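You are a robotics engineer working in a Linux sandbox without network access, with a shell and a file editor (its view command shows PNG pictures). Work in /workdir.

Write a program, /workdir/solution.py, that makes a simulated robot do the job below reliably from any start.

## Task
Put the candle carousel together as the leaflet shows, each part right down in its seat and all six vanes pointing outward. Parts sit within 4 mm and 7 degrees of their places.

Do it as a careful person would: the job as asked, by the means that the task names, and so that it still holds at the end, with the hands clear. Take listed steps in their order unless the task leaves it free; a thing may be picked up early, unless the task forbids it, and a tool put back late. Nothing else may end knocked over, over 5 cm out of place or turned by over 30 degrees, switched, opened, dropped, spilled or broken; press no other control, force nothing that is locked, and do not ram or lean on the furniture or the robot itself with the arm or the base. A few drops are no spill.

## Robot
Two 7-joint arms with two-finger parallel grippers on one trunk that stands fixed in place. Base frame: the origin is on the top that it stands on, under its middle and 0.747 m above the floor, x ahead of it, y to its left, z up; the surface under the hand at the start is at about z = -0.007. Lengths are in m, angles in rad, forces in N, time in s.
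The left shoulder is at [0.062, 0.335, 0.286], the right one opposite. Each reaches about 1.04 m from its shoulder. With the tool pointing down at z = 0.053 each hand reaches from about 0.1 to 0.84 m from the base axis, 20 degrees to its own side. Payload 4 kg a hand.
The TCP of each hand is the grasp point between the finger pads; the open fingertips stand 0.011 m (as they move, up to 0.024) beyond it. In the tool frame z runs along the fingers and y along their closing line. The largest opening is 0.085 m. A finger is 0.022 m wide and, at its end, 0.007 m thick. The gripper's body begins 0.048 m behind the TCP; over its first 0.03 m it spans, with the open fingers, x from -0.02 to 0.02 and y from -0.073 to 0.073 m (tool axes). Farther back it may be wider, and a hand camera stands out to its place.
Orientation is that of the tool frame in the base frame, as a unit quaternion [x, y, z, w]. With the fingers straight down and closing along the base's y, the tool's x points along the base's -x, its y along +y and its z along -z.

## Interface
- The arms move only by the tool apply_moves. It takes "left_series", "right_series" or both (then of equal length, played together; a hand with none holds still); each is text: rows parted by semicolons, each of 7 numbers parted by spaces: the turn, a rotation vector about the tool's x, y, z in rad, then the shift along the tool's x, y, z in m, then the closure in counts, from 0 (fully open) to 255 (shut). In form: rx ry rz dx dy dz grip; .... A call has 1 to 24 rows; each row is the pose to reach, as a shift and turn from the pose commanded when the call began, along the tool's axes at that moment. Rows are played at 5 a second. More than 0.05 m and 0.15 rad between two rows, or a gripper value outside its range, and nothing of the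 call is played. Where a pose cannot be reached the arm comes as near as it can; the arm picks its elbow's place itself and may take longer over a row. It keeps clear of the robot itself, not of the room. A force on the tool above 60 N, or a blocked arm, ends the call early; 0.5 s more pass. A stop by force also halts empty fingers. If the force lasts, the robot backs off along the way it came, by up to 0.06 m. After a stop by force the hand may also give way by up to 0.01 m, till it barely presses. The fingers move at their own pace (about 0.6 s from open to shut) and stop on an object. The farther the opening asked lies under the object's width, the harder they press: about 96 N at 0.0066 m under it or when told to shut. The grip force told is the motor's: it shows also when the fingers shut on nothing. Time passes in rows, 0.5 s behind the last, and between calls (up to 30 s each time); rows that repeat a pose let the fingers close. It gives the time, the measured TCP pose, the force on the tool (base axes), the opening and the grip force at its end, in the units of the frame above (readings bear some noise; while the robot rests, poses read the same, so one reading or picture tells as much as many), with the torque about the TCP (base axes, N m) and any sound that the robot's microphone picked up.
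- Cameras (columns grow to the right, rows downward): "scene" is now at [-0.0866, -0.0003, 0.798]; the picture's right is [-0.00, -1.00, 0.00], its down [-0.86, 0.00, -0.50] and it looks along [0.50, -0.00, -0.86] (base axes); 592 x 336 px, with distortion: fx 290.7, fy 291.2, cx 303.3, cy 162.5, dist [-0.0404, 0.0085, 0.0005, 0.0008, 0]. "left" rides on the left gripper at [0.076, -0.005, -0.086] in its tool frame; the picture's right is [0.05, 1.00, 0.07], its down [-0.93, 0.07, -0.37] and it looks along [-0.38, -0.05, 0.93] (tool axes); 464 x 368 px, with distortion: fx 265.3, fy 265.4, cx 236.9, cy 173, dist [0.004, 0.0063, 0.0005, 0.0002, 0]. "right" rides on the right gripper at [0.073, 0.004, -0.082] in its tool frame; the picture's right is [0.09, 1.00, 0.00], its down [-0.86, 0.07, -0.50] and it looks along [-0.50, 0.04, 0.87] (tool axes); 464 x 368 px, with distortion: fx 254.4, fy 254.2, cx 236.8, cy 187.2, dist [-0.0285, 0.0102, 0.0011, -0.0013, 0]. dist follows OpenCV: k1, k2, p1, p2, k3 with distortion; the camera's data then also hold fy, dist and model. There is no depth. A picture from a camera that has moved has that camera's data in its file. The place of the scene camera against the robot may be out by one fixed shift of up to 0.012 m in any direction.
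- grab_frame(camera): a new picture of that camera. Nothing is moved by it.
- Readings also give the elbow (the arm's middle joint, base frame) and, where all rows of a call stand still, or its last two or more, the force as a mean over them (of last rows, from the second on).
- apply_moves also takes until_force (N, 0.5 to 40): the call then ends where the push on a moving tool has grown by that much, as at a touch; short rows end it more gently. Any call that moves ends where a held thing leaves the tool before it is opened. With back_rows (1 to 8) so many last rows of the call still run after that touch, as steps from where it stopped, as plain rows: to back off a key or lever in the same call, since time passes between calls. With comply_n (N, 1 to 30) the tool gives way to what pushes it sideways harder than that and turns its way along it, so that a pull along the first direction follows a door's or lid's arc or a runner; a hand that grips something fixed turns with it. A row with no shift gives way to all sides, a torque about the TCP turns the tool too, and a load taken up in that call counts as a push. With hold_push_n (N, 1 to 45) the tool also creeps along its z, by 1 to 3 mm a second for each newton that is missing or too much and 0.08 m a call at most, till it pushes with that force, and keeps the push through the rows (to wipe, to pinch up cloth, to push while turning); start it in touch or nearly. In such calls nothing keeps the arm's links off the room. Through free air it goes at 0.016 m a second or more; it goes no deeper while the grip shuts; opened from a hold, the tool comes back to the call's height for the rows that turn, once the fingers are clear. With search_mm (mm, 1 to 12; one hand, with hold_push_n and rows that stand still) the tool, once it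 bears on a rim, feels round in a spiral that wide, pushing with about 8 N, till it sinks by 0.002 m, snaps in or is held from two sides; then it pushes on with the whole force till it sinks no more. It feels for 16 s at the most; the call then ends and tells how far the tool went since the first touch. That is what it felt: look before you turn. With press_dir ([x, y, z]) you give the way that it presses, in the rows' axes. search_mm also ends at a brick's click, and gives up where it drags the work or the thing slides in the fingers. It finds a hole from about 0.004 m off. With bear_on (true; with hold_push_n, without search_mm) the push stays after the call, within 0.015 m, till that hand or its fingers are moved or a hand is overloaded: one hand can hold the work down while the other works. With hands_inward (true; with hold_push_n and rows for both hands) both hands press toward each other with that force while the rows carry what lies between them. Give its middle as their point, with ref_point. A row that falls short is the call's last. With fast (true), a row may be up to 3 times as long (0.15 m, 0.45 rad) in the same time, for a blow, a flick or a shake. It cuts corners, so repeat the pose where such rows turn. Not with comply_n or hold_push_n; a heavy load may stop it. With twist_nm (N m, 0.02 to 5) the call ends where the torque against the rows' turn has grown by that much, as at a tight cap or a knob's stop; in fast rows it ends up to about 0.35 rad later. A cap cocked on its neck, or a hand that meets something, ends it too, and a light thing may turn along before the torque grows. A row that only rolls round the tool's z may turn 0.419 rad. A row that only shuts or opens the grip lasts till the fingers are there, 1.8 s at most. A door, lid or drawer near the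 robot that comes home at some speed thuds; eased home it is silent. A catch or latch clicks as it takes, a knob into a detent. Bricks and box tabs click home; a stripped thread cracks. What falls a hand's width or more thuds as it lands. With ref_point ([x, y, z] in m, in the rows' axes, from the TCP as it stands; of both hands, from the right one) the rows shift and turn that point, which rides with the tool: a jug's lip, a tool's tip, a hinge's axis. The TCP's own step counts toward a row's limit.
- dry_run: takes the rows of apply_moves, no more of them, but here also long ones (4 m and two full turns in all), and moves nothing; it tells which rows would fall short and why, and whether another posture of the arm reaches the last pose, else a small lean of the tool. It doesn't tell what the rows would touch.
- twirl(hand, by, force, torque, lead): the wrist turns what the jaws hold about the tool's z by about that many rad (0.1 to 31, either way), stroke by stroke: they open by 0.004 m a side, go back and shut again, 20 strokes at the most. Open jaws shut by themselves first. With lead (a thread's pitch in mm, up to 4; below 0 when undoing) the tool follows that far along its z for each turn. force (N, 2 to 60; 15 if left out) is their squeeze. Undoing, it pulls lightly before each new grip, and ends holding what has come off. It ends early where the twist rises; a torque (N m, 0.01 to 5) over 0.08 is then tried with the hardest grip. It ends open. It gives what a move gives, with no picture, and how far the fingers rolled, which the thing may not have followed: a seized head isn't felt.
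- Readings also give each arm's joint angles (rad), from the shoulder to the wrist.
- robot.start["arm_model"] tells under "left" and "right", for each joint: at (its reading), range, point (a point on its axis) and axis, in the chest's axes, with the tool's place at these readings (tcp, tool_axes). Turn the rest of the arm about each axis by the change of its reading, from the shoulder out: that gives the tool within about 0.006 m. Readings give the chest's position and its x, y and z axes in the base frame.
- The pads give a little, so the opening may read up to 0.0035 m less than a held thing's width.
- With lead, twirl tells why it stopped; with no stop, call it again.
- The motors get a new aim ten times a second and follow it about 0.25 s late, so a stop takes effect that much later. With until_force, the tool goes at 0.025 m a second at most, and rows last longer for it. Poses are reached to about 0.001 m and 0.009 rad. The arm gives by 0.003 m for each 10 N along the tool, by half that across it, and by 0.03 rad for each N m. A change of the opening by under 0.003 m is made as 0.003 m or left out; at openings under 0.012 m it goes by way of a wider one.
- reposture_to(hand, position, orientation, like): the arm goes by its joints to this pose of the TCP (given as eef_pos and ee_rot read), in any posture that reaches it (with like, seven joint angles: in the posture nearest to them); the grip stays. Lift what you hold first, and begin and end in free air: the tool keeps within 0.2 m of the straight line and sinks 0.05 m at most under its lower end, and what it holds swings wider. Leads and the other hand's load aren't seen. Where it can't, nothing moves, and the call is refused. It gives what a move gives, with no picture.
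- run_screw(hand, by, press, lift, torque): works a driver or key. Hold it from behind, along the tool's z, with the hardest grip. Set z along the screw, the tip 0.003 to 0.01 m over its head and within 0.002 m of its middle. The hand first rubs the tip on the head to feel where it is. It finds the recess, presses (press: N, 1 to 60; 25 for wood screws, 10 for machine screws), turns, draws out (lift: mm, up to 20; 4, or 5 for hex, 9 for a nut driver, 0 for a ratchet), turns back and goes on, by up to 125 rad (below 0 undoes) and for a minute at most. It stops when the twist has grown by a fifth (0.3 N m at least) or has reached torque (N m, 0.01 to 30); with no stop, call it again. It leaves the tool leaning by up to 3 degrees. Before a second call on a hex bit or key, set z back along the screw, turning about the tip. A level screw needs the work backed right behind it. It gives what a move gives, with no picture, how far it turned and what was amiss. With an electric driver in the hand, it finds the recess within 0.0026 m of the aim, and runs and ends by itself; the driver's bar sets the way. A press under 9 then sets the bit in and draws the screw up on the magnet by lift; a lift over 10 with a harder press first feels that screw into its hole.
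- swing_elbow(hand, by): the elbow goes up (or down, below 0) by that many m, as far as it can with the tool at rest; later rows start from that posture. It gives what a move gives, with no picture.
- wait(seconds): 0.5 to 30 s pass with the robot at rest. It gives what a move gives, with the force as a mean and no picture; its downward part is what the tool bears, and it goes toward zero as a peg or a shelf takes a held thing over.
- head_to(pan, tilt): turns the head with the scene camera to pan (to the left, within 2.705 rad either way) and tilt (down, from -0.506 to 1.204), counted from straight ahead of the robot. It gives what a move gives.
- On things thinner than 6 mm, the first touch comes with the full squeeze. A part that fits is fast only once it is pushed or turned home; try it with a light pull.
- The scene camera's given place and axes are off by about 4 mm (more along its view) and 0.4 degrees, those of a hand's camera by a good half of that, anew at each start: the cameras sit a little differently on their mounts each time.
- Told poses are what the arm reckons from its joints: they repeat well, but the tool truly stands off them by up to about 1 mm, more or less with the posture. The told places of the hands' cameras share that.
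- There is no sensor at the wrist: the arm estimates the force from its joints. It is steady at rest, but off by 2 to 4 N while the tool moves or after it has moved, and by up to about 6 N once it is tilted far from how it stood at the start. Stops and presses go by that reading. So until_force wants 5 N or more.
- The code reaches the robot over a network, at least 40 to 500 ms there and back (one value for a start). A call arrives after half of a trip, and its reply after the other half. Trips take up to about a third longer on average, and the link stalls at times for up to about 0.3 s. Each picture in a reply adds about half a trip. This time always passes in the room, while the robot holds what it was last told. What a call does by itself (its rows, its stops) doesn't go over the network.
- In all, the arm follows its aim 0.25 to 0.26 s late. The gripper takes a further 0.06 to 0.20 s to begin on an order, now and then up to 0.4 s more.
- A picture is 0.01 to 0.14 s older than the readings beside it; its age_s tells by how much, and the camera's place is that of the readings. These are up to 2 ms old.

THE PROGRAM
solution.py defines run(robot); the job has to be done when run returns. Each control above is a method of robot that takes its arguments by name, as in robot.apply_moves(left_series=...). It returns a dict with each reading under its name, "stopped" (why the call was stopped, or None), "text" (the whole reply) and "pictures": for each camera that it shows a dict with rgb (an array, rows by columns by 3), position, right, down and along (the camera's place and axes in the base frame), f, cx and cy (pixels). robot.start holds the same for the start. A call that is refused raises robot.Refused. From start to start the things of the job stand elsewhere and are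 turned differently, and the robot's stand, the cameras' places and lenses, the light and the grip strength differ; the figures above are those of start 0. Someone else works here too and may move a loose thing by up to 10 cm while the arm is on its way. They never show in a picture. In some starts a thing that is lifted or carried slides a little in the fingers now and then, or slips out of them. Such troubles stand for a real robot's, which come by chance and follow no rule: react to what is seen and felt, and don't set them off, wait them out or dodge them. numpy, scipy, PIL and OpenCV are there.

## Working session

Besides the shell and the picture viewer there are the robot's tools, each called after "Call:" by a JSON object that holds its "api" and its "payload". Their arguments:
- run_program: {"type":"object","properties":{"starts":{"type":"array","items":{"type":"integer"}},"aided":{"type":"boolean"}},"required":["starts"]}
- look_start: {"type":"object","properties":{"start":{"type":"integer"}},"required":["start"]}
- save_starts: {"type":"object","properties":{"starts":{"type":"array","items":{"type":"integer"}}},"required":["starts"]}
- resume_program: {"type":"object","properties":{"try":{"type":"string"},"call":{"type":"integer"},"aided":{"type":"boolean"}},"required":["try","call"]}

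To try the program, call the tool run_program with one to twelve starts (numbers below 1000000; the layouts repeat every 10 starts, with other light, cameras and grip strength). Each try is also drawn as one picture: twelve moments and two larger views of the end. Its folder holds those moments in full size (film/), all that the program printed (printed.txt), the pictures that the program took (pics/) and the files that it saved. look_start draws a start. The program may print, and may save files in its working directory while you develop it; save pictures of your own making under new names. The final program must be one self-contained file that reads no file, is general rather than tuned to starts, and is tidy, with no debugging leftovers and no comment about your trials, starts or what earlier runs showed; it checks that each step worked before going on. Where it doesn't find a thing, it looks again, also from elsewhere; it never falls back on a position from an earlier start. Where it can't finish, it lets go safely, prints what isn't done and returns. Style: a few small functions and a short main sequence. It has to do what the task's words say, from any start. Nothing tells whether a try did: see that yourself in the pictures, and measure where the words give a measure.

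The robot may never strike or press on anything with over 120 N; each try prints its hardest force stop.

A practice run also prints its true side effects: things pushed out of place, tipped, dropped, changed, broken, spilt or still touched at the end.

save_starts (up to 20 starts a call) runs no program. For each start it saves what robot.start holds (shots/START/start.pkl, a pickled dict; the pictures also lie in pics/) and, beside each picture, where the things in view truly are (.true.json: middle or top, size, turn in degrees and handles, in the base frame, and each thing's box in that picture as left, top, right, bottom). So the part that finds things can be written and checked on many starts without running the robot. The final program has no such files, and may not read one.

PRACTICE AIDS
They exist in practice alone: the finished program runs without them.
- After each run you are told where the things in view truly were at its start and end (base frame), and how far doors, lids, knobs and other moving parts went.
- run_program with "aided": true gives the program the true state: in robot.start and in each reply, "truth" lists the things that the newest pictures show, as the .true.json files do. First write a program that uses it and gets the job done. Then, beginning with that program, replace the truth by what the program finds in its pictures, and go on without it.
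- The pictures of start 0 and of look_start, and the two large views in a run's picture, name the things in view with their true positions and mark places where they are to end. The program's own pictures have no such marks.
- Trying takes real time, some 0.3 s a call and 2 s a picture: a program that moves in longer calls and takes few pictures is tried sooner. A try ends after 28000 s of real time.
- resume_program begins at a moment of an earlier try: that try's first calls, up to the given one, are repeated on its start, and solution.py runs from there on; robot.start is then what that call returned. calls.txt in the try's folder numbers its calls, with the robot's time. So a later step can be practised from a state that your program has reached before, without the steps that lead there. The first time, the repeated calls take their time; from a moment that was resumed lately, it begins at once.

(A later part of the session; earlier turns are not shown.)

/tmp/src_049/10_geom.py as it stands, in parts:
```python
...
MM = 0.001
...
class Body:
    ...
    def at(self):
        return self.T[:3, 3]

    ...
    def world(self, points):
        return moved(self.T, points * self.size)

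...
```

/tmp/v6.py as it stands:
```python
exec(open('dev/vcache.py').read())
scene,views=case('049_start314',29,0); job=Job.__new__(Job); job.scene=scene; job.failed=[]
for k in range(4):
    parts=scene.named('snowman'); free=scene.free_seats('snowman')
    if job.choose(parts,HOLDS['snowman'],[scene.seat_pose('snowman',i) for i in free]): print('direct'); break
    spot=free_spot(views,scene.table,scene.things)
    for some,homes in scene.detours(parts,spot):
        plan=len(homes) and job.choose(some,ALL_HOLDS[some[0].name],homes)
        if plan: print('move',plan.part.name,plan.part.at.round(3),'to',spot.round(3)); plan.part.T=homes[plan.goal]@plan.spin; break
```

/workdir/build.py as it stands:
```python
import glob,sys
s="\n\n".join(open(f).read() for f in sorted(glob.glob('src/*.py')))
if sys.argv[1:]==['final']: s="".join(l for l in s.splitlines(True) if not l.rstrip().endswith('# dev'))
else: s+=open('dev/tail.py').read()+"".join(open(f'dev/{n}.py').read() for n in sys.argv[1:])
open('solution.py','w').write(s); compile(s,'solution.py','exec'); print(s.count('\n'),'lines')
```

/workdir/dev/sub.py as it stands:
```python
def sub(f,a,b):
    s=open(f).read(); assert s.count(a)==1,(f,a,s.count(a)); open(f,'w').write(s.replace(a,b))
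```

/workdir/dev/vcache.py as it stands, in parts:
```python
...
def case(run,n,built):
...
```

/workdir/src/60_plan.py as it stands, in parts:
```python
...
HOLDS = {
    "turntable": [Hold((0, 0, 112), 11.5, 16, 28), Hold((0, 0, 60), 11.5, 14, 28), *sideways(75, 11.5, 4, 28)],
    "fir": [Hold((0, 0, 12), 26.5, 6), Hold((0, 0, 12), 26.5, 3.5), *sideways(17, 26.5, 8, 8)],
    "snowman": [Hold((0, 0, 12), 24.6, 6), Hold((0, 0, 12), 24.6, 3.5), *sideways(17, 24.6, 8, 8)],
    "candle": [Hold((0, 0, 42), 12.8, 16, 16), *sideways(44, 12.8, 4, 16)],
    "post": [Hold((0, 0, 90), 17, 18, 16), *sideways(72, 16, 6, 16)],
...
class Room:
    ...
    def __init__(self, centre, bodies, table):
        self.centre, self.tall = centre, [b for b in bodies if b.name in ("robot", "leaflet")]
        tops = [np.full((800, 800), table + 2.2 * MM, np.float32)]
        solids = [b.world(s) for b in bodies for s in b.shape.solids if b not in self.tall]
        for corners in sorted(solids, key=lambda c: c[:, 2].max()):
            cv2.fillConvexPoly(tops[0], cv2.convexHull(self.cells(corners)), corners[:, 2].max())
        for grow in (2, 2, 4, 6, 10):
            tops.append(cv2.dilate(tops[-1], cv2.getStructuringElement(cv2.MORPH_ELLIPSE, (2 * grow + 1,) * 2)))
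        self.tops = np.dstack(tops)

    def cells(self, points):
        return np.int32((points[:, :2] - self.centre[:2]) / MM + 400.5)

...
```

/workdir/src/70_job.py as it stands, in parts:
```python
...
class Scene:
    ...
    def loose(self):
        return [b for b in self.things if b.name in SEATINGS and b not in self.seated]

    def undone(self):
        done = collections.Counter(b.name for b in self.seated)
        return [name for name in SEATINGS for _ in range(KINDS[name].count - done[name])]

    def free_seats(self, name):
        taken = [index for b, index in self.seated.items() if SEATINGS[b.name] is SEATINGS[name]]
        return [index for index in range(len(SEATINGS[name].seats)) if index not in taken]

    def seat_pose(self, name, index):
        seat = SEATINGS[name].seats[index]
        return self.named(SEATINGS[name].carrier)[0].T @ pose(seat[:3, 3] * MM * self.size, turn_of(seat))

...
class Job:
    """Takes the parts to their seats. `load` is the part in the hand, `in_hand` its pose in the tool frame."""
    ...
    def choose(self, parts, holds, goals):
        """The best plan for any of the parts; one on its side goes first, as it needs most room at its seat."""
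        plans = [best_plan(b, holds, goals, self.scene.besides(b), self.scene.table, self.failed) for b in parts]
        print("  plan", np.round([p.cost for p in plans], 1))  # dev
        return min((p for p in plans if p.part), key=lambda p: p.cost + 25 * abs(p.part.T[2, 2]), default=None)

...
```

```bash
cd /workdir && export OMP_NUM_THREADS=1 OPENBLAS_NUM_THREADS=1; python - <<'E'
exec(open('dev/sub.py').read())
sub('src/60_plan.py','''        solids = [b.world(s) for b in bodies for s in b.shape.solids if b not in self.tall]
        for corners in sorted(solids, key=lambda c: c[:, 2].max()):
            cv2.fillConvexPoly(tops[0], cv2.convexHull(self.cells(corners)), corners[:, 2].max())
''','''        tippy = [b for b in bodies if b.at[2] < table + 5 * MM and b.top > table + 0.05]
        solids = [(b.world(s), b in tippy) for b in bodies for s in b.shape.solids if b not in self.tall]
        for corners, bordered in sorted(solids, key=lambda s: s[0][:, 2].max()):
            outline, top = cv2.convexHull(self.cells(corners)), corners[:, 2].max()
            cv2.fillConvexPoly(tops[0], outline, top)
            if bordered:
                cv2.polylines(tops[0], [outline], True, top, thickness=6)
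''')
E
cat > /tmp/v8.py <<'E'
exec(open('dev/vcache.py').read())
import io
for st in range(210+int(sys.argv[1]),220,2):
    out=[]
    with contextlib.redirect_stdout(io.StringIO()):
        scene,views=case(f'037_start{st}',1,0); job=Job.__new__(Job); job.scene=scene; job.failed=[]
        for n in scene.undone()[:11]:
            free=scene.free_seats(n); plan=job.choose([b for b in scene.loose() if b.name==n],HOLDS[n],[scene.seat_pose(n,i) for i in free])
            if not plan: out.append(n); break
            out.append(round(plan.cost,1)); plan.part.T=scene.seat_pose(n,free[plan.goal])@plan.spin; scene.seated[plan.part]=free[plan.goal]
    print(st,*out)
E
(python /tmp/v8.py 0 > /tmp/o0 2>&1 & python /tmp/v8.py 1 > /tmp/o1 2>&1; wait); cat /tmp/o0 /tmp/o1 | sort; python /tmp/v6.py | grep -v 'plan \[40'
```

```text
210 0.0 1.2 1.6 0.0 0.1 0.2 0.1 0.0 0.0 0.2 0.0
211 0.0 1.5 1.8 0.0 0.1 0.2 1.7 0.0 0.0 0.9 0.0
212 0.0 1.4 2.9 0.0 0.1 0.4 0.5 0.0 0.0 0.2 0.1
213 3.0 1.7 4.9 0.0 0.1 0.2 0.1 0.0 0.0 0.2 0.0
214 0.4 3.5 2.0 0.0 0.0 0.0 0.7 0.0 0.0 0.2 0.0
215 1.8 8.0 6.2 0.0 0.5 1.5 3.4 0.0 0.0 0.2 0.0
216 0.0 4.0 1.9 0.0 0.0 0.4 0.4 0.0 0.0 0.1 0.0
217 2.2 1.2 5.7 0.0 0.0 0.4 0.9 0.0 0.0 0.1 0.0
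218 0.0 4.3 2.9 0.0 0.1 0.1 0.1 0.0 0.0 0.3 0.0
219 2.6 1.6 3.2 0.0 0.2 0.4 0.7 0.0 0.0 0.2 0.0
  plan [0.]
move post [ 0.36  0.1  -0.01] to [ 0.47 -0.24 -0.01]
  plan [0.]
move candle [ 0.37  0.14 -0.01] to [ 0.54 -0.19 -0.01]
  plan [11.7]
move snowman [0.39 0.14 0.  ] to [ 0.27  0.01 -0.01]
  plan [4.6]
direct
```

```bash
cd /workdir && python build.py final && cp solution.py /tmp/final_053.py && rm -rf /tmp/src_053 && cp -r src /tmp/src_053 && grep -nE 'dev_|DEV|dbg|pickle|open\(|print\(' solution.py; awk 'length>125' solution.py; md5sum solution.py
```

```text
1411 lines
1390:                print(f"{name}: {trouble}")
1410:        print(f"Stopped: {trouble}. Not in place: {', '.join(job.scene.undone())}.")
                           if best_plan(part.posed(T), ALL_HOLDS[name], better, self.besides(part), self.table, []).cost < 25]
66c0c528320ac0b1f2aadf5199a4f13a  solution.py
```

Call:
{"api": "run_program", "payload": {"starts": [320,321,322,323,324,325,326,327,328,329]}}

```text
start 320: the program ran to its end; ended at 945 s after 466 calls; force stops 0; side effects: none; picture: runs/053_start320/film.png
truly, at the start (base frame, m): carousel base middle [0.391, -0.154, 0.013], turned 137.0 degrees; turntable middle [0.209, -0.06, 0.066], turned 142.0 degrees; toy fir middle [0.165, 0.245, 0.021], turned 160.0 degrees; toy snowman middle [0.337, 0.068, 0.02], turned -177.0 degrees; turned post middle [0.417, 0.069, 0.055], turned 99.0 degrees; turned post middle [0.374, 0.015, 0.055], turned 115.0 degrees; cross beam middle [0.555, -0.102, -0.002], turned 142.0 degrees; small candle middle [0.259, 0.102, 0.025], turned 96.0 degrees; small candle middle [0.361, 0.183, 0.025], turned 116.0 degrees; small candle middle [0.375, 0.125, 0.025],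 turned 95.0 degrees; small candle middle [0.316, 0.167, 0.025], turned 140.0 degrees; vane hub middle [0.484, -0.326, 0.005], turned -156.0 degrees; vane middle [0.698, -0.294, 0.013], turned -46.0 degrees; vane middle [0.661, -0.33, 0.013], turned -46.0 degrees; vane middle [0.623, -0.366, 0.013], turned -46.0 degrees; vane middle [0.586, -0.401, 0.013], turned -46.0 degrees
truly, at the end (base frame, m): carousel base middle [0.391, -0.154, 0.013], turned 138.0 degrees; turntable middle [0.391, -0.154, 0.085], turned 105.0 degrees; toy fir middle [0.421, -0.146, 0.048], turned 161.0 degrees; toy snowman middle [0.362, -0.162, 0.047], turned 152.0 degrees; turned post middle [0.338, -0.105, 0.071], turned 54.0 degrees; turned post middle [0.444, -0.202, 0.071], turned 72.0 degrees; cross beam middle [0.392, -0.154, 0.124], turned 138.0 degrees; small candle middle [0.375, -0.226, 0.044], turned -21.0 degrees; small candle middle [0.462, -0.131, 0.044], turned 120.0 degrees; small candle middle [0.407, -0.081, 0.044], turned -34.0 degrees; small candle middle [0.321, -0.176, 0.044], turned 133.0 degrees; vane hub middle [0.391, -0.153, 0.153], turned -115.0 degrees; vane middle [0.327, -0.159, 0.164], turned -175.0 degrees; vane middle [0.456, -0.148, 0.163], turned 5.0 degrees; vane middle [0.419, -0.095, 0.162], turned 65.0 degrees; vane middle [0.428, -0.206, 0.165], turned -55.0 degrees

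start 321: the program ran to its end; ended at 1191 s after 595 calls; force stops 0; side effects: none; picture: runs/053_start321/film.png
truly, at the start (base frame, m): carousel base middle [0.416, -0.053, 0.018], turned 146.0 degrees; turntable middle [0.205, 0.044, 0.073], turned 164.0 degrees; toy fir middle [0.159, 0.152, 0.027], turned -58.0 degrees; toy snowman middle [0.124, -0.099, 0.026], turned 76.0 degrees; turned post middle [0.332, 0.106, 0.062], turned 157.0 degrees; turned post middle [0.41, 0.163, 0.062], turned 121.0 degrees; cross beam middle [0.538, 0.043, 0.003], turned 143.0 degrees; small candle middle [0.363, 0.151, 0.031], turned 129.0 degrees; small candle middle [0.262, 0.178, 0.031], turned 129.0 degrees; small candle middle [0.327, 0.244, 0.031], turned 141.0 degrees; small candle middle [0.304, 0.159, 0.031], turned 167.0 degrees; vane hub middle [0.528, -0.196, 0.01], turned -47.0 degrees; vane middle [0.768, -0.17, 0.019], turned -46.0 degrees; vane middle [0.729, -0.208, 0.019], turned -46.0 degrees; vane middle [0.69, -0.245, 0.019], turned -46.0 degrees; vane middle [0.651, -0.282, 0.019], turned -46.0 degrees
truly, at the end (base frame, m): carousel base middle [0.416, -0.052, 0.018], turned 146.0 degrees; turntable middle [0.416, -0.052, 0.094], turned 140.0 degrees; toy fir middle [0.436, -0.028, 0.055], turned -42.0 degrees; toy snowman middle [0.396, -0.076, 0.054], turned -30.0 degrees; turned post middle [0.478, -0.094, 0.079], turned 125.0 degrees; turned post middle [0.354, -0.01, 0.079], turned 81.0 degrees; cross beam middle [0.417, -0.052, 0.134], turned 146.0 degrees; small candle middle [0.422, 0.025, 0.05], turned -47.0 degrees; small candle middle [0.347, -0.085, 0.05], turned -20.0 degrees; small candle middle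 [0.485, -0.018, 0.05], turned 72.0 degrees; small candle middle [0.41, -0.128, 0.05], turned 0.0 degrees; vane hub middle [0.416, -0.052, 0.164], turned -49.0 degrees; vane middle [0.373, -0.001, 0.176], turned 131.0 degrees; vane middle [0.394, -0.115, 0.174], turned -109.0 degrees; vane middle [0.35, -0.064, 0.175], turned -169.0 degrees; vane middle [0.482, -0.04, 0.175], turned 11.0 degrees
vane: it slipped out of the fingers
vane: a part had to be laid down anew
vane: a part had to be laid down anew

start 322: the program ran to its end; ended at 334 s after 195 calls; force stops 0; side effects: none; picture: runs/053_start322/film.png
truly, at the start (base frame, m): carousel base middle [0.235, -1.343, 0.016], turned -98.0 degrees; turntable middle [0.271, -1.581, 0.073], turned -73.0 degrees; toy fir middle [0.422, -1.508, 0.025], turned 160.0 degrees; turned post middle [0.128, -1.495, 0.061], turned -68.0 degrees; turned post middle [0.034, -1.526, 0.061], turned -52.0 degrees; cross beam middle [0.004, -1.309, 0.0], turned -91.0 degrees; small candle middle [0.169, -1.499, 0.029], turned -103.0 degrees; vane hub middle [0.154, -1.171, 0.007], turned -69.0 degrees; vane middle [0.168, -0.892, 0.001], turned 139.0 degrees; vane middle [0.089, -1.042, 0.017], turned 91.0 degrees; vane middle [0.145, -1.041, 0.017], turned 91.0 degrees; vane middle [0.201, -1.04, 0.017], turned 91.0 degrees; vane middle [0.257, -1.038, 0.017], turned 91.0 degrees; vane middle [0.313, -1.037, 0.017], turned 91.0 degrees; leaflet middle [0.454, 0.212, 0.127], turned -89.0 degrees; scrap tray middle [0.208, -0.364, 0.007], turned -89.0 degrees
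truly, at the end (base frame, m): carousel base middle [0.235, -1.343, 0.016], turned -98.0 degrees; turntable middle [0.271, -1.581, 0.073], turned -73.0 degrees; turned post middle [0.128, -1.495, 0.061], turned -68.0 degrees; turned post middle [0.034, -1.526, 0.061], turned -52.0 degrees; cross beam middle [0.004, -1.309, 0.0], turned -91.0 degrees; small candle middle [0.169, -1.499, 0.029], turned -103.0 degrees; vane hub middle [0.154, -1.171, 0.007], turned -69.0 degrees; vane middle [0.168, -0.892, 0.001], turned 139.0 degrees; vane middle [0.089, -1.042, 0.017], turned 91.0 degrees; vane middle [0.145, -1.041, 0.017], turned 91.0 degrees; vane middle [0.201, -1.04, 0.017], turned 91.0 degrees; scrap tray middle [0.208, -0.364, 0.007], turned -89.0 degrees; leaflet middle [0.454, 0.212, 0.127], turned -89.0 degrees
turntable: the base is not found
turntable: the base is not found
turntable: the base is not found
turntable: the base is not found
turntable: the base is not found
turntable: the base is not found
turntable: the base is not found
turntable: the base is not found
turntable: the base is not found
turntable: the base is not found
turntable: the base is not found
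turntable: the base is not found
Stopped: the turntable could not be seated. Not in place: turntable, fir, snowman, candle, candle, candle, candle, post, post, beam, hub, vane, vane, vane, vane, vane, vane.

start 323: the program ran to its end; ended at 972 s after 468 calls; force stops 0; side effects: none; picture: runs/053_start323/film.png
truly, at the start (base frame, m): carousel base middle [0.383, -0.082, 0.019], turned -58.0 degrees; turntable middle [0.096, -0.105, 0.076], turned 62.0 degrees; toy fir middle [0.237, 0.193, 0.028], turned 108.0 degrees; toy snowman middle [0.143, 0.045, 0.027], turned -69.0 degrees; turned post middle [0.414, 0.103, 0.064], turned 171.0 degrees; turned post middle [0.228, 0.066, 0.064], turned 142.0 degrees; cross beam middle [0.573, 0.0, 0.004], turned 138.0 degrees; small candle middle [0.258, 0.131, 0.032], turned 165.0 degrees; small candle middle [0.32, 0.142, 0.032], turned 127.0 degrees; small candle middle [0.33, 0.101, 0.032], turned 104.0 degrees; small candle middle [0.279, 0.244, 0.032], turned 125.0 degrees; vane hub middle [0.584, -0.161, 0.011], turned -142.0 degrees; vane middle [0.769, -0.173, 0.02], turned -46.0 degrees; vane middle [0.729, -0.211, 0.02], turned -46.0 degrees; vane middle [0.689, -0.249, 0.02], turned -46.0 degrees; vane middle [0.649, -0.288, 0.02], turned -46.0 degrees
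truly, at the end (base frame, m): carousel base middle [0.384, -0.081, 0.019], turned -58.0 degrees; turntable middle [0.384, -0.081, 0.097], turned 178.0 degrees; toy fir middle [0.383, -0.113, 0.057], turned 69.0 degrees; toy snowman middle [0.386, -0.048, 0.056], turned 104.0 degrees; turned post middle [0.343, -0.015, 0.082], turned -175.0 degrees; turned post middle [0.425, -0.146, 0.082], turned 81.0 degrees; cross beam middle [0.384, -0.08, 0.138], turned -58.0 degrees; small candle middle [0.305, -0.083, 0.052], turned -99.0 degrees; small candle middle [0.421, -0.011, 0.052], turned 61.0 degrees; small candle middle [0.347, -0.15, 0.052], turned 69.0 degrees; small candle middle [0.463, -0.078, 0.052], turned 100.0 degrees; vane hub middle [0.384, -0.081, 0.169], turned -117.0 degrees; vane middle [0.416, -0.019, 0.182], turned 63.0 degrees; vane middle [0.315, -0.084, 0.181], turned -177.0 degrees; vane middle [0.353, -0.142, 0.18], turned -117.0 degrees; vane middle [0.347, -0.023, 0.182], turned 123.0 degrees

start 324: the program ran to its end; ended at 1135 s after 511 calls; force stops 0; side effects: none; picture: runs/053_start324/film.png
truly, at the start (base frame, m): carousel base middle [0.449, -0.05, 0.013], turned 154.0 degrees; turntable middle [0.155, -0.133, 0.068], turned -155.0 degrees; toy fir middle [0.187, 0.209, 0.022], turned -134.0 degrees; toy snowman middle [0.281, 0.182, 0.02], turned -28.0 degrees; turned post middle [0.332, 0.051, 0.056], turned 113.0 degrees; turned post middle [0.356, 0.101, 0.056], turned 126.0 degrees; cross beam middle [0.527, 0.083, -0.002], turned -36.0 degrees; small candle middle [0.431, 0.192, 0.026], turned 134.0 degrees; small candle middle [0.373, 0.134, 0.026], turned 110.0 degrees; small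 candle middle [0.314, 0.217, 0.026], turned 176.0 degrees; small candle middle [0.23, 0.202, 0.026], turned 158.0 degrees; vane hub middle [0.661, -0.071, 0.004], turned -1.0 degrees; vane middle [0.869, -0.237, -0.001], turned -76.0 degrees; vane middle [0.735, -0.175, 0.014], turned -39.0 degrees; vane middle [0.701, -0.217, 0.014], turned -39.0 degrees; vane middle [0.667, -0.258, 0.014], turned -39.0 degrees
truly, at the end (base frame, m): carousel base middle [0.449, -0.049, 0.013], turned 154.0 degrees; turntable middle [0.449, -0.049, 0.088], turned 168.0 degrees; toy fir middle [0.442, -0.08, 0.05], turned -131.0 degrees; toy snowman middle [0.455, -0.018, 0.048], turned 147.0 degrees; turned post middle [0.381, -0.017, 0.073], turned 83.0 degrees; turned post middle [0.516, -0.082, 0.073], turned 87.0 degrees; cross beam middle [0.449, -0.049, 0.128], turned -26.0 degrees; small candle middle [0.512, -0.006, 0.045], turned 74.0 degrees; small candle middle [0.443, 0.027, 0.045], turned 153.0 degrees; small candle middle [0.385, -0.092, 0.045], turned 107.0 degrees; small candle middle [0.454, -0.126, 0.045], turned 25.0 degrees; vane hub middle [0.449, -0.049, 0.158], turned 66.0 degrees; vane middle [0.41, 0.006, 0.168], turned 126.0 degrees; vane middle [0.488, -0.103, 0.17], turned -54.0 degrees; vane middle [0.421, -0.11, 0.171], turned -114.0 degrees; vane middle [0.476, 0.012, 0.168], turned 66.0 degrees
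vane: a part had to be laid down anew

start 325: the program ran to its end; ended at 1022 s after 482 calls; force stops 0; side effects: none; picture: runs/053_start325/film.png
truly, at the start (base frame, m): carousel base middle [0.34, -0.17, 0.013], turned 118.0 degrees; turntable middle [0.137, -0.064, 0.069], turned -52.0 degrees; toy fir middle [0.059, 0.078, 0.022], turned 149.0 degrees; toy snowman middle [0.129, 0.077, 0.021], turned 95.0 degrees; turned post middle [0.288, 0.035, 0.058], turned 159.0 degrees; turned post middle [0.207, 0.071, 0.058], turned 160.0 degrees; cross beam middle [0.432, -0.01, -0.002], turned -37.0 degrees; small candle middle [0.337, 0.062, 0.026], turned 162.0 degrees; small candle middle [0.263, 0.004, 0.026], turned 104.0 degrees; small candle middle [0.265, 0.066, 0.026], turned 173.0 degrees; small candle middle [0.254, 0.155, 0.026], turned 131.0 degrees; vane hub middle [0.598, -0.117, 0.005], turned -99.0 degrees; vane middle [0.763, -0.225, -0.001], turned -24.0 degrees; vane middle [0.663, -0.244, 0.014], turned -40.0 degrees; vane middle [0.628, -0.286, 0.014], turned -40.0 degrees; vane middle [0.593, -0.329, 0.014], turned -40.0 degrees
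truly, at the end (base frame, m): carousel base middle [0.339, -0.17, 0.013], turned 118.0 degrees; turntable middle [0.339, -0.17, 0.09], turned -1.0 degrees; toy fir middle [0.34, -0.137, 0.051], turned 123.0 degrees; toy snowman middle [0.338, -0.202, 0.049], turned -56.0 degrees; turned post middle [0.303, -0.102, 0.075], turned 174.0 degrees; turned post middle [0.375, -0.237, 0.075], turned 67.0 degrees; cross beam middle [0.339, -0.169, 0.131], turned 118.0 degrees; small candle middle [0.381, -0.103, 0.046], turned 144.0 degrees; small candle middle [0.261, -0.167, 0.046], turned 0.0 degrees; small candle middle [0.298, -0.236, 0.046], turned 38.0 degrees; vane hub middle [0.339, -0.17, 0.162], turned -62.0 degrees; vane middle [0.372, -0.23, 0.173], turned -62.0 degrees; vane middle [0.376, -0.112, 0.173], turned 58.0 degrees; vane middle [0.307, -0.109, 0.173], turned 118.0 degrees; vane middle [0.408, -0.172, 0.173], turned -2.0 degrees; vane middle [0.303, -0.228, 0.174], turned -122.0 degrees
fir: the fingers met something on their way down

start 326: the program ran to its end; ended at 910 s after 474 calls; force stops 0; side effects: none; picture: runs/053_start326/film.png
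truly, at the start (base frame, m): carousel base middle [0.414, -0.212, 0.011], turned -9.0 degrees; turntable middle [0.191, -0.073, 0.065], turned -1.0 degrees; toy fir middle [0.158, 0.077, 0.02], turned 135.0 degrees; toy snowman middle [0.259, 0.079, 0.019], turned 9.0 degrees; turned post middle [0.285, 0.022, 0.054], turned 121.0 degrees; turned post middle [0.212, 0.043, 0.054], turned 168.0 degrees; cross beam middle [0.443, 0.025, -0.004], turned -34.0 degrees; small candle middle [0.399, -0.003, 0.024], turned 161.0 degrees; small candle middle [0.311, 0.073, 0.024], turned 121.0 degrees; small candle middle [0.189, 0.132, 0.024], turned 157.0 degrees; small candle middle [0.079, 0.149, 0.024], turned 165.0 degrees; vane hub middle [0.563, -0.074, 0.003], turned -149.0 degrees; vane middle [0.773, -0.219, 0.012], turned -45.0 degrees; vane middle [0.736, -0.257, 0.012], turned -45.0 degrees; vane middle [0.698, -0.294, 0.012], turned -45.0 degrees; vane middle [0.661, -0.332, 0.012], turned -45.0 degrees
truly, at the end (base frame, m): carousel base middle [0.414, -0.212, 0.011], turned -9.0 degrees; turntable middle [0.414, -0.211, 0.085], turned -22.0 degrees; toy fir middle [0.426, -0.182, 0.047], turned 129.0 degrees; toy snowman middle [0.402, -0.241, 0.046], turned 158.0 degrees; turned post middle [0.487, -0.223, 0.071], turned 96.0 degrees; turned post middle [0.341, -0.2, 0.071], turned 123.0 degrees; cross beam middle [0.414, -0.211, 0.125], turned -9.0 degrees; small candle middle [0.441, -0.282, 0.043], turned 108.0 degrees; small candle middle [0.387, -0.141, 0.043], turned 175.0 degrees; small candle middle [0.366, -0.271, 0.043], turned 97.0 degrees; small candle middle [0.462, -0.153, 0.043], turned 162.0 degrees; vane hub middle [0.414, -0.211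, 0.155], turned -129.0 degrees; vane middle [0.456, -0.16, 0.165], turned 51.0 degrees; vane middle [0.349, -0.2, 0.166], turned 171.0 degrees; vane middle [0.391, -0.149, 0.165], turned 111.0 degrees; vane middle [0.48, -0.222, 0.166], turned -9.0 degrees

start 327: the program ran to its end; ended at 916 s after 468 calls; force stops 0; side effects: none; picture: runs/053_start327/film.png
truly, at the start (base frame, m): carousel base middle [0.38, -0.15, 0.014], turned 166.0 degrees; turntable middle [0.14, -0.052, 0.069], turned 156.0 degrees; toy fir middle [0.337, 0.19, 0.023], turned -82.0 degrees; toy snowman middle [0.079, 0.129, 0.022], turned -108.0 degrees; turned post middle [0.259, -0.019, 0.057], turned 139.0 degrees; turned post middle [0.286, 0.048, 0.057], turned 155.0 degrees; cross beam middle [0.467, -0.012, 0.0], turned 140.0 degrees; small candle middle [0.359, 0.079, 0.027], turned 121.0 degrees; small candle middle [0.251, 0.082, 0.027], turned 107.0 degrees; small candle middle [0.149, 0.133, 0.027], turned 110.0 degrees; small candle middle [0.211, 0.159, 0.027], turned 151.0 degrees; vane hub middle [0.624, -0.107, 0.006], turned 154.0 degrees; vane middle [0.723, -0.257, 0.015], turned -42.0 degrees; vane middle [0.687, -0.296, 0.015], turned -42.0 degrees; vane middle [0.652, -0.335, 0.015], turned -42.0 degrees; vane middle [0.616, -0.374, 0.015], turned -42.0 degrees
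truly, at the end (base frame, m): carousel base middle [0.38, -0.15, 0.014], turned 166.0 degrees; turntable middle [0.38, -0.15, 0.088], turned -178.0 degrees; toy fir middle [0.379, -0.118, 0.051], turned -3.0 degrees; toy snowman middle [0.381, -0.181, 0.049], turned 28.0 degrees; turned post middle [0.452, -0.168, 0.074], turned 107.0 degrees; turned post middle [0.309, -0.132, 0.074], turned 133.0 degrees; cross beam middle [0.381, -0.15, 0.128], turned 166.0 degrees; small candle middle [0.433, -0.096, 0.046], turned 61.0 degrees; small candle middle [0.36, -0.077, 0.046], turned 100.0 degrees; small candle middle [0.401, -0.222, 0.046], turned -16.0 degrees; small candle middle [0.328, -0.204, 0.046], turned 80.0 degrees; vane hub middle [0.38, -0.15, 0.158], turned -180.0 degrees; vane middle [0.314, -0.15, 0.168], turned -179.0 degrees; vane middle [0.446, -0.149, 0.169], turned 0.0 degrees; vane middle [0.347, -0.207, 0.169], turned -120.0 degrees; vane middle [0.412, -0.092, 0.168], turned 60.0 degrees

start 328: the program ran to its end; ended at 931 s after 460 calls; force stops 0; side effects: none; picture: runs/053_start328/film.png
truly, at the start (base frame, m): carousel base middle [0.403, -0.11, 0.011], turned 148.0 degrees; turntable middle [0.185, -0.07, 0.068], turned 32.0 degrees; toy fir middle [0.107, 0.252, 0.021], turned 100.0 degrees; toy snowman middle [0.238, 0.11, 0.019], turned -120.0 degrees; turned post middle [0.275, 0.047, 0.056], turned 177.0 degrees; turned post middle [0.187, 0.054, 0.056], turned 153.0 degrees; cross beam middle [0.475, 0.034, -0.004], turned 150.0 degrees; small candle middle [0.341, 0.09, 0.025], turned 120.0 degrees; small candle middle [0.298, 0.126, 0.025], turned 148.0 degrees; small candle middle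 [0.191, 0.116, 0.025], turned 123.0 degrees; small candle middle [0.24, 0.17, 0.025], turned 112.0 degrees; vane hub middle [0.619, -0.076, 0.003], turned -16.0 degrees; vane middle [0.845, -0.249, -0.003], turned -28.0 degrees; vane middle [0.721, -0.243, 0.012], turned -43.0 degrees; vane middle [0.684, -0.283, 0.012], turned -43.0 degrees; vane middle [0.646, -0.323, 0.012], turned -43.0 degrees
truly, at the end (base frame, m): carousel base middle [0.403, -0.109, 0.011], turned 148.0 degrees; turntable middle [0.403, -0.109, 0.088], turned 27.0 degrees; toy fir middle [0.389, -0.081, 0.049], turned -95.0 degrees; toy snowman middle [0.418, -0.138, 0.048], turned 161.0 degrees; turned post middle [0.468, -0.149, 0.073], turned 146.0 degrees; turned post middle [0.339, -0.069, 0.073], turned 117.0 degrees; cross beam middle [0.404, -0.11, 0.129], turned 149.0 degrees; small candle middle [0.401, -0.187, 0.044], turned 82.0 degrees; small candle middle [0.405, -0.031, 0.044], turned 85.0 degrees; small candle middle [0.335, -0.146, 0.044], turned 161.0 degrees; small candle middle [0.472, -0.072, 0.044], turned 11.0 degrees; vane hub middle [0.403, -0.109, 0.16], turned -2.0 degrees; vane middle [0.435, -0.169, 0.172], turned -62.0 degrees; vane middle [0.335, -0.106, 0.17], turned 178.0 degrees; vane middle [0.439, -0.051, 0.171], turned 58.0 degrees; vane middle [0.367, -0.167, 0.171], turned -122.0 degrees

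start 329: the program ran to its end; ended at 888 s after 468 calls; force stops 0; side effects: none; picture: runs/053_start329/film.png
truly, at the start (base frame, m): carousel base middle [0.429, -0.122, 0.015], turned 156.0 degrees; turntable middle [0.126, -0.087, 0.07], turned 105.0 degrees; toy fir middle [0.392, 0.073, 0.024], turned 45.0 degrees; toy snowman middle [0.427, 0.164, 0.022], turned 35.0 degrees; turned post middle [0.441, 0.1, 0.058], turned 134.0 degrees; turned post middle [0.22, 0.027, 0.058], turned 113.0 degrees; cross beam middle [0.55, 0.02, 0.0], turned 132.0 degrees; small candle middle [0.473, 0.147, 0.028], turned 134.0 degrees; small candle middle [0.29, 0.055, 0.028], turned 130.0 degrees; small candle middle [0.367, 0.213, 0.028], turned 162.0 degrees; small candle middle [0.319, 0.229, 0.028], turned 96.0 degrees; vane hub middle [0.652, -0.087, 0.006], turned -142.0 degrees; vane middle [0.768, -0.213, 0.016], turned -49.0 degrees; vane middle [0.727, -0.248, 0.015], turned -49.0 degrees; vane middle [0.686, -0.283, 0.016], turned -49.0 degrees; vane middle [0.645, -0.318, 0.015], turned -49.0 degrees
truly, at the end (base frame, m): carousel base middle [0.428, -0.121, 0.015], turned 155.0 degrees; turntable middle [0.428, -0.121, 0.09], turned 131.0 degrees; toy fir middle [0.452, -0.1, 0.052], turned -166.0 degrees; toy snowman middle [0.404, -0.141, 0.05], turned 49.0 degrees; turned post middle [0.497, -0.152, 0.076], turned 108.0 degrees; turned post middle [0.359, -0.089, 0.076], turned 68.0 degrees; cross beam middle [0.429, -0.12, 0.131], turned 156.0 degrees; small candle middle [0.365, -0.165, 0.047], turned -87.0 degrees; small candle middle [0.435, -0.197, 0.047], turned 23.0 degrees; small candle middle [0.491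, -0.076, 0.047], turned 139.0 degrees; small candle middle [0.421, -0.044, 0.047], turned 79.0 degrees; vane hub middle [0.428, -0.121, 0.161], turned -112.0 degrees; vane middle [0.495, -0.111, 0.172], turned 8.0 degrees; vane middle [0.403, -0.183, 0.172], turned -112.0 degrees; vane middle [0.361, -0.13, 0.172], turned -172.0 degrees; vane middle [0.47, -0.174, 0.172], turned -52.0 degrees
```

```bash
cd /workdir && ls runs | tail -12 && ls runs/053_start322 runs/053_start322/film runs/053_start322/pics | head -60 && cat runs/053_start322/printed.txt | head -40 && md5sum solution.py
```

```text
049_start319
052_start314
053_start320
053_start321
053_start322
053_start323
053_start324
053_start325
053_start326
053_start327
053_start328
053_start329
runs/053_start322:
calls.txt
film
film.png
pics
printed.txt
solution.py

runs/053_start322/film:
00_0s.png
01_23s.png
02_48s.png
03_66s.png
04_82s.png
05_109s.png
06_131s.png
07_167s.png
08_201s.png
09_239s.png
10_297s.png
11_334s.png

runs/053_start322/pics:
000_left.json
000_left.png
000_right.json
000_right.png
000_scene.json
000_scene.png
007_right.json
007_right.png
009_right.json
009_right.png
012_right.json
012_right.png
014_right.json
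014_right.png
017_right.json
017_right.png
019_right.json
019_right.png
022_right.json
022_right.png
027_right.json
027_right.png
029_right.json
029_right.png
032_right.json
032_right.png
034_right.json
034_right.png
037_right.json
037_right.png
039_right.json
039_right.png
042_right.json
042_right.png
047_right.json
047_right.png
050_right.json
turntable: the base is not found
turntable: the base is not found
turntable: the base is not found
turntable: the base is not found
turntable: the base is not found
turntable: the base is not found
turntable: the base is not found
turntable: the base is not found
turntable: the base is not found
turntable: the base is not found
turntable: the base is not found
turntable: the base is not found
Stopped: the turntable could not be seated. Not in place: turntable, fir, snowman, candle, candle, candle, candle, post, post, beam, hub, vane, vane, vane, vane, vane, vane.
66c0c528320ac0b1f2aadf5199a4f13a  solution.py
```

Call:
{"api": "look_start", "payload": {"start": 322}}

```text
clock: 0.0
left_eef_pos: [0.5409, 0.0545, 0.2999]
left_ee_rot: [0.0, 1.0, 0.0, 0.0]
left_contact_force: [0.0, 0.0, 0.0]
left_ft_torque: [0.0, 0.0, 0.0]
left_finger_gap: 0.0852
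left_grip_force: 0.1
left_joint angles: [0.316, 0.648, -0.433, 1.019, 0.257, 1.522, 2.459]
left_elbow: [0.3009, 0.257, 0.6228]
right_eef_pos: [0.4862, -0.383, 0.2656]
right_ee_rot: [0.0, 1.0, 0.001, 0.001]
right_contact_force: [0.0, 0.0, 0.0]
right_ft_torque: [0.0, 0.0, 0.0]
right_finger_gap: 0.0852
right_grip_force: 0.0
right_joint angles: [0.63, 0.494, 1.157, 1.628, -0.466, 1.326, -2.543]
right_elbow: [0.2309, -0.217, 0.654]
chest position: [0.0, -0.0, 0.2858]
chest axes: [[1.0, -0.0001, 0.0], [0.0001, 1.0, 0.0], [0.0, 0.0, 1.0]]
head pan, tilt: [-0.148, 0.986]
pictures: runs/054_start322/pics/000_scene.png, runs/054_start322/pics/000_right.png, runs/054_start322/pics/000_left.png
```

View /workdir/runs/053_start322/film.png

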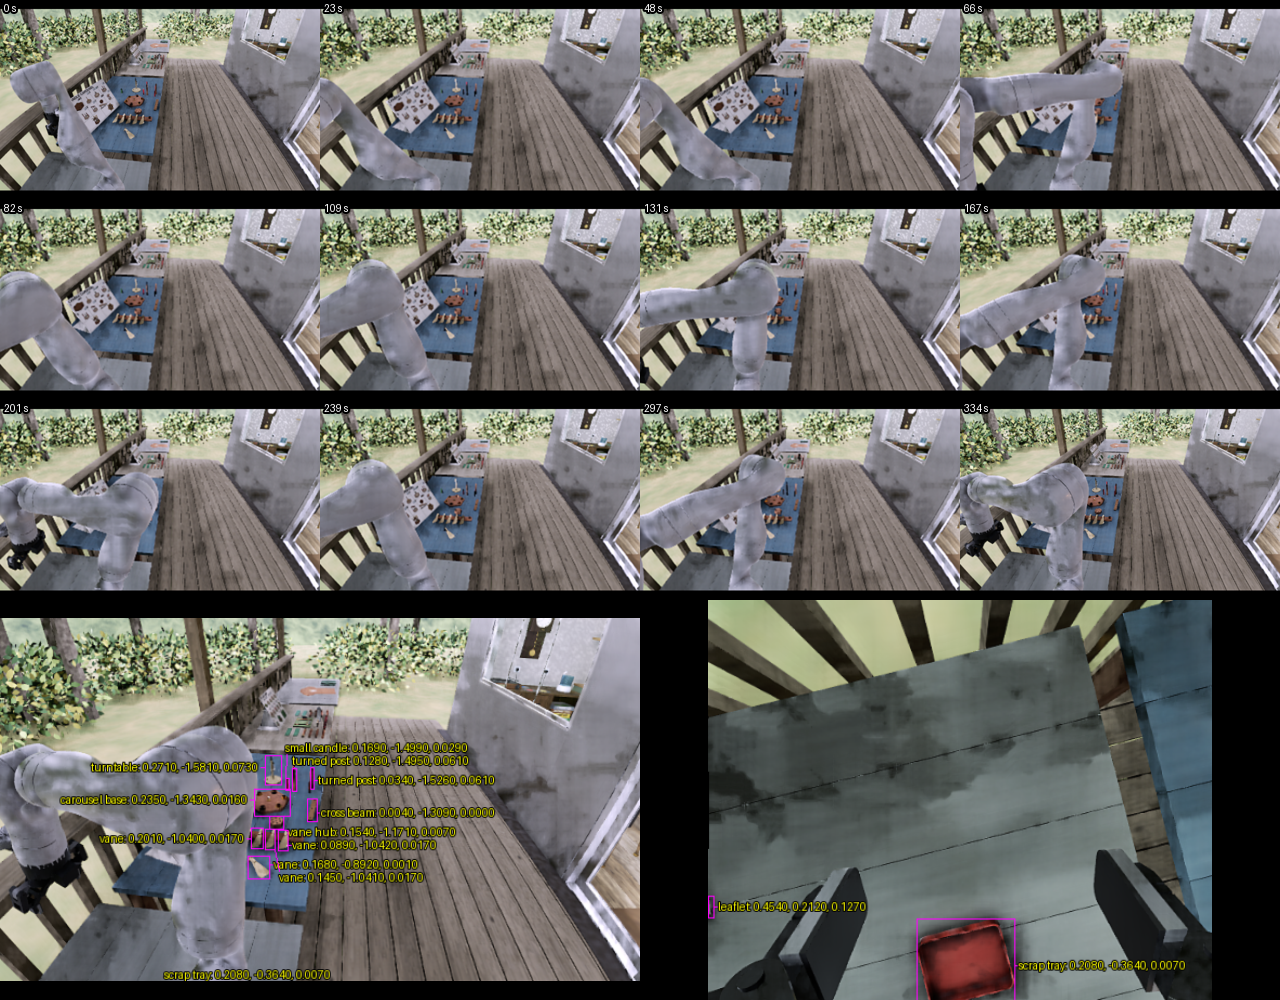

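View /workdir/runs/054_start322/pics/000_scene.png

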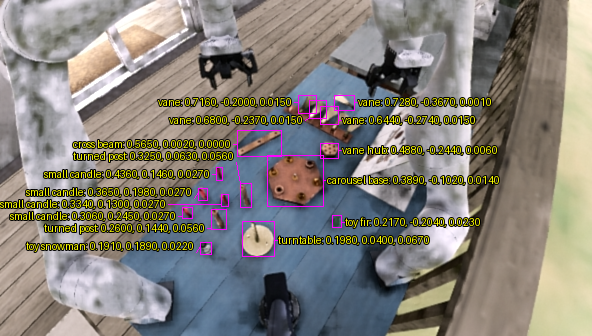

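View /workdir/runs/054_start322/pics/000_right.png

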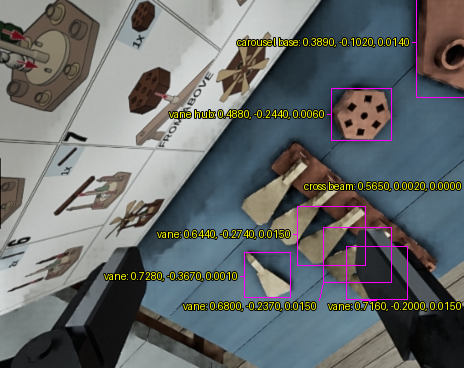

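View /workdir/runs/053_start322/pics/000_scene.png

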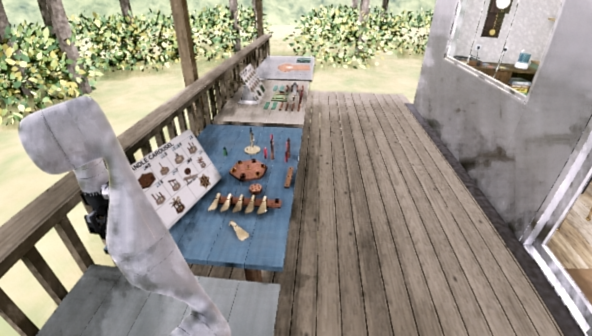

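```bash
cd /workdir && for r in 053 054; do echo == $r; cat runs/${r}_start322/pics/000_scene.json | tr -d ' \n' | cut -c1-600; echo; cat runs/${r}_start322/pics/000_right.json | tr -d ' \n' | cut -c1-600; echo; done; head -8 runs/053_start322/calls.txt | cut -c1-220; ls runs | grep -E 'start(2|12|212|302|312)$'; ls shots | tr '\n' ' '
```

```text
== 053
{"position":[-0.1479,-0.0998,0.8405],"right":[-0.9927,-0.1205,0.0],"down":[-0.0647,0.5326,-0.8439],"along":[0.1017,-0.8378,-0.5365],"f":274.8,"cx":291.3,"cy":167.9,"fy":275.3,"dist":[-0.0621,-0.0028,0.0003,-0.0009,0],"model":"radial","age_s":0.02}

{"position":[0.3624,-0.6108,0.3486],"right":[0.0864,0.9962,-0.0023],"down":[0.9077,-0.0778,0.4125],"along":[0.4108,-0.0378,-0.9109],"f":283.0,"cx":239.8,"cy":183.5,"fy":283.1,"dist":[0.0194,-0.0056,-0.0004,-0.0002,0],"model":"radial","age_s":0.028}

== 054
{"position":[-0.0831,-0.0115,0.8024],"right":[-0.1476,-0.989,0.0],"down":[-0.8251,0.1232,-0.5513],"along":[0.5453,-0.0814,-0.8343],"f":274.8,"cx":291.3,"cy":167.9,"fy":275.3,"dist":[-0.0621,-0.0028,0.0003,-0.0009,0],"model":"radial","age_s":0.037}

{"position":[0.4124,-0.3807,0.3475],"right":[0.0863,0.9962,-0.0002],"down":[0.9078,-0.0786,0.412],"along":[0.4105,-0.0358,-0.9112],"f":283.0,"cx":239.8,"cy":183.5,"fy":283.1,"dist":[0.0194,-0.0056,-0.0004,-0.0002,0],"model":"radial","age_s":0.045}

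1 7.1 s apply_moves
2 8.5 s apply_moves
3 9.5 s apply_moves
4 17.7 s reposture_to
5 18.0 s grab_frame
6 20.8 s reposture_to
7 21.2 s grab_frame
8 23.3 s reposture_to
037_start212
038_start302
049_start312
0 1 10 1005 1006 1015 1016 1025 1026 1035 1036 1045 1046 1055 1056 1065 1066 1075 1076 1085 1086 1095 1096 11 12 13 14 15 16 17 18 19 2 3 305 312 314 315 316 317 4 5 6 7 8 9 
```

Call:
{"api": "save_starts", "payload": {"starts": [322,332,342,352,362,372,382,392,402,412]}}

```text
shots/322: start.pkl, pics/000_scene.true.json, pics/000_right.true.json, pics/000_left.true.json
shots/332: start.pkl, pics/000_scene.true.json, pics/000_right.true.json, pics/000_left.true.json
shots/342: start.pkl, pics/000_scene.true.json, pics/000_right.true.json, pics/000_left.true.json
shots/352: start.pkl, pics/000_scene.true.json, pics/000_right.true.json, pics/000_left.true.json
shots/362: start.pkl, pics/000_scene.true.json, pics/000_right.true.json, pics/000_left.true.json
shots/372: start.pkl, pics/000_scene.true.json, pics/000_right.true.json, pics/000_left.true.json
shots/382: start.pkl, pics/000_scene.true.json, pics/000_right.true.json, pics/000_left.true.json
shots/392: start.pkl, pics/000_scene.true.json, pics/000_right.true.json, pics/000_left.true.json
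shots/402: start.pkl, pics/000_scene.true.json, pics/000_right.true.json, pics/000_left.true.json
shots/412: start.pkl, pics/000_scene.true.json, pics/000_right.true.json, pics/000_left.true.json
```

Call:
{"api": "run_program", "payload": {"starts": [322]}}

```text
start 322: the program ran to its end; ended at 1021 s after 464 calls; force stops 0; side effects: none; picture: runs/056_start322/film.png
truly, at the start (base frame, m): carousel base middle [0.389, -0.102, 0.014], turned 127.0 degrees; turntable middle [0.198, 0.04, 0.067], turned 150.0 degrees; toy fir middle [0.217, -0.204, 0.023], turned 32.0 degrees; toy snowman middle [0.191, 0.189, 0.022], turned 158.0 degrees; turned post middle [0.325, 0.063, 0.056], turned 142.0 degrees; turned post middle [0.26, 0.144, 0.056], turned 163.0 degrees; cross beam middle [0.565, 0.002, 0.0], turned 117.0 degrees; small candle middle [0.436, 0.146, 0.027], turned 166.0 degrees; small candle middle [0.365, 0.198, 0.027], turned 107.0 degrees; small candle middle [0.334, 0.13, 0.027], turned 165.0 degrees; small candle middle [0.306, 0.245, 0.027], turned 159.0 degrees; vane hub middle [0.488, -0.244, 0.006], turned 172.0 degrees; vane middle [0.728, -0.367, 0.001], turned 26.0 degrees; vane middle [0.716, -0.2, 0.015], turned -44.0 degrees; vane middle [0.68, -0.237, 0.015], turned -44.0 degrees; vane middle [0.644, -0.274, 0.015], turned -44.0 degrees
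truly, at the end (base frame, m): carousel base middle [0.389, -0.101, 0.014], turned 127.0 degrees; turntable middle [0.389, -0.101, 0.087], turned 145.0 degrees; toy fir middle [0.406, -0.076, 0.05], turned -8.0 degrees; toy snowman middle [0.372, -0.125, 0.048], turned 147.0 degrees; turned post middle [0.432, -0.158, 0.073], turned 82.0 degrees; turned post middle [0.346, -0.043, 0.073], turned 162.0 degrees; cross beam middle [0.39, -0.101, 0.125], turned -53.0 degrees; small candle middle [0.316, -0.11, 0.045], turned 67.0 degrees; small candle middle [0.36, -0.169, 0.045], turned 35.0 degrees; small candle middle [0.463, -0.092, 0.045], turned 48.0 degrees; vane hub middle [0.389, -0.101, 0.154], turned -173.0 degrees; vane middle [0.414, -0.042, 0.166], turned 67.0 degrees; vane middle [0.453, -0.093, 0.166], turned 7.0 degrees; vane middle [0.325, -0.109, 0.165], turned -173.0 degrees; vane middle [0.35, -0.05, 0.165], turned 127.0 degrees; vane middle [0.428, -0.152, 0.165], turned -53.0 degrees
```

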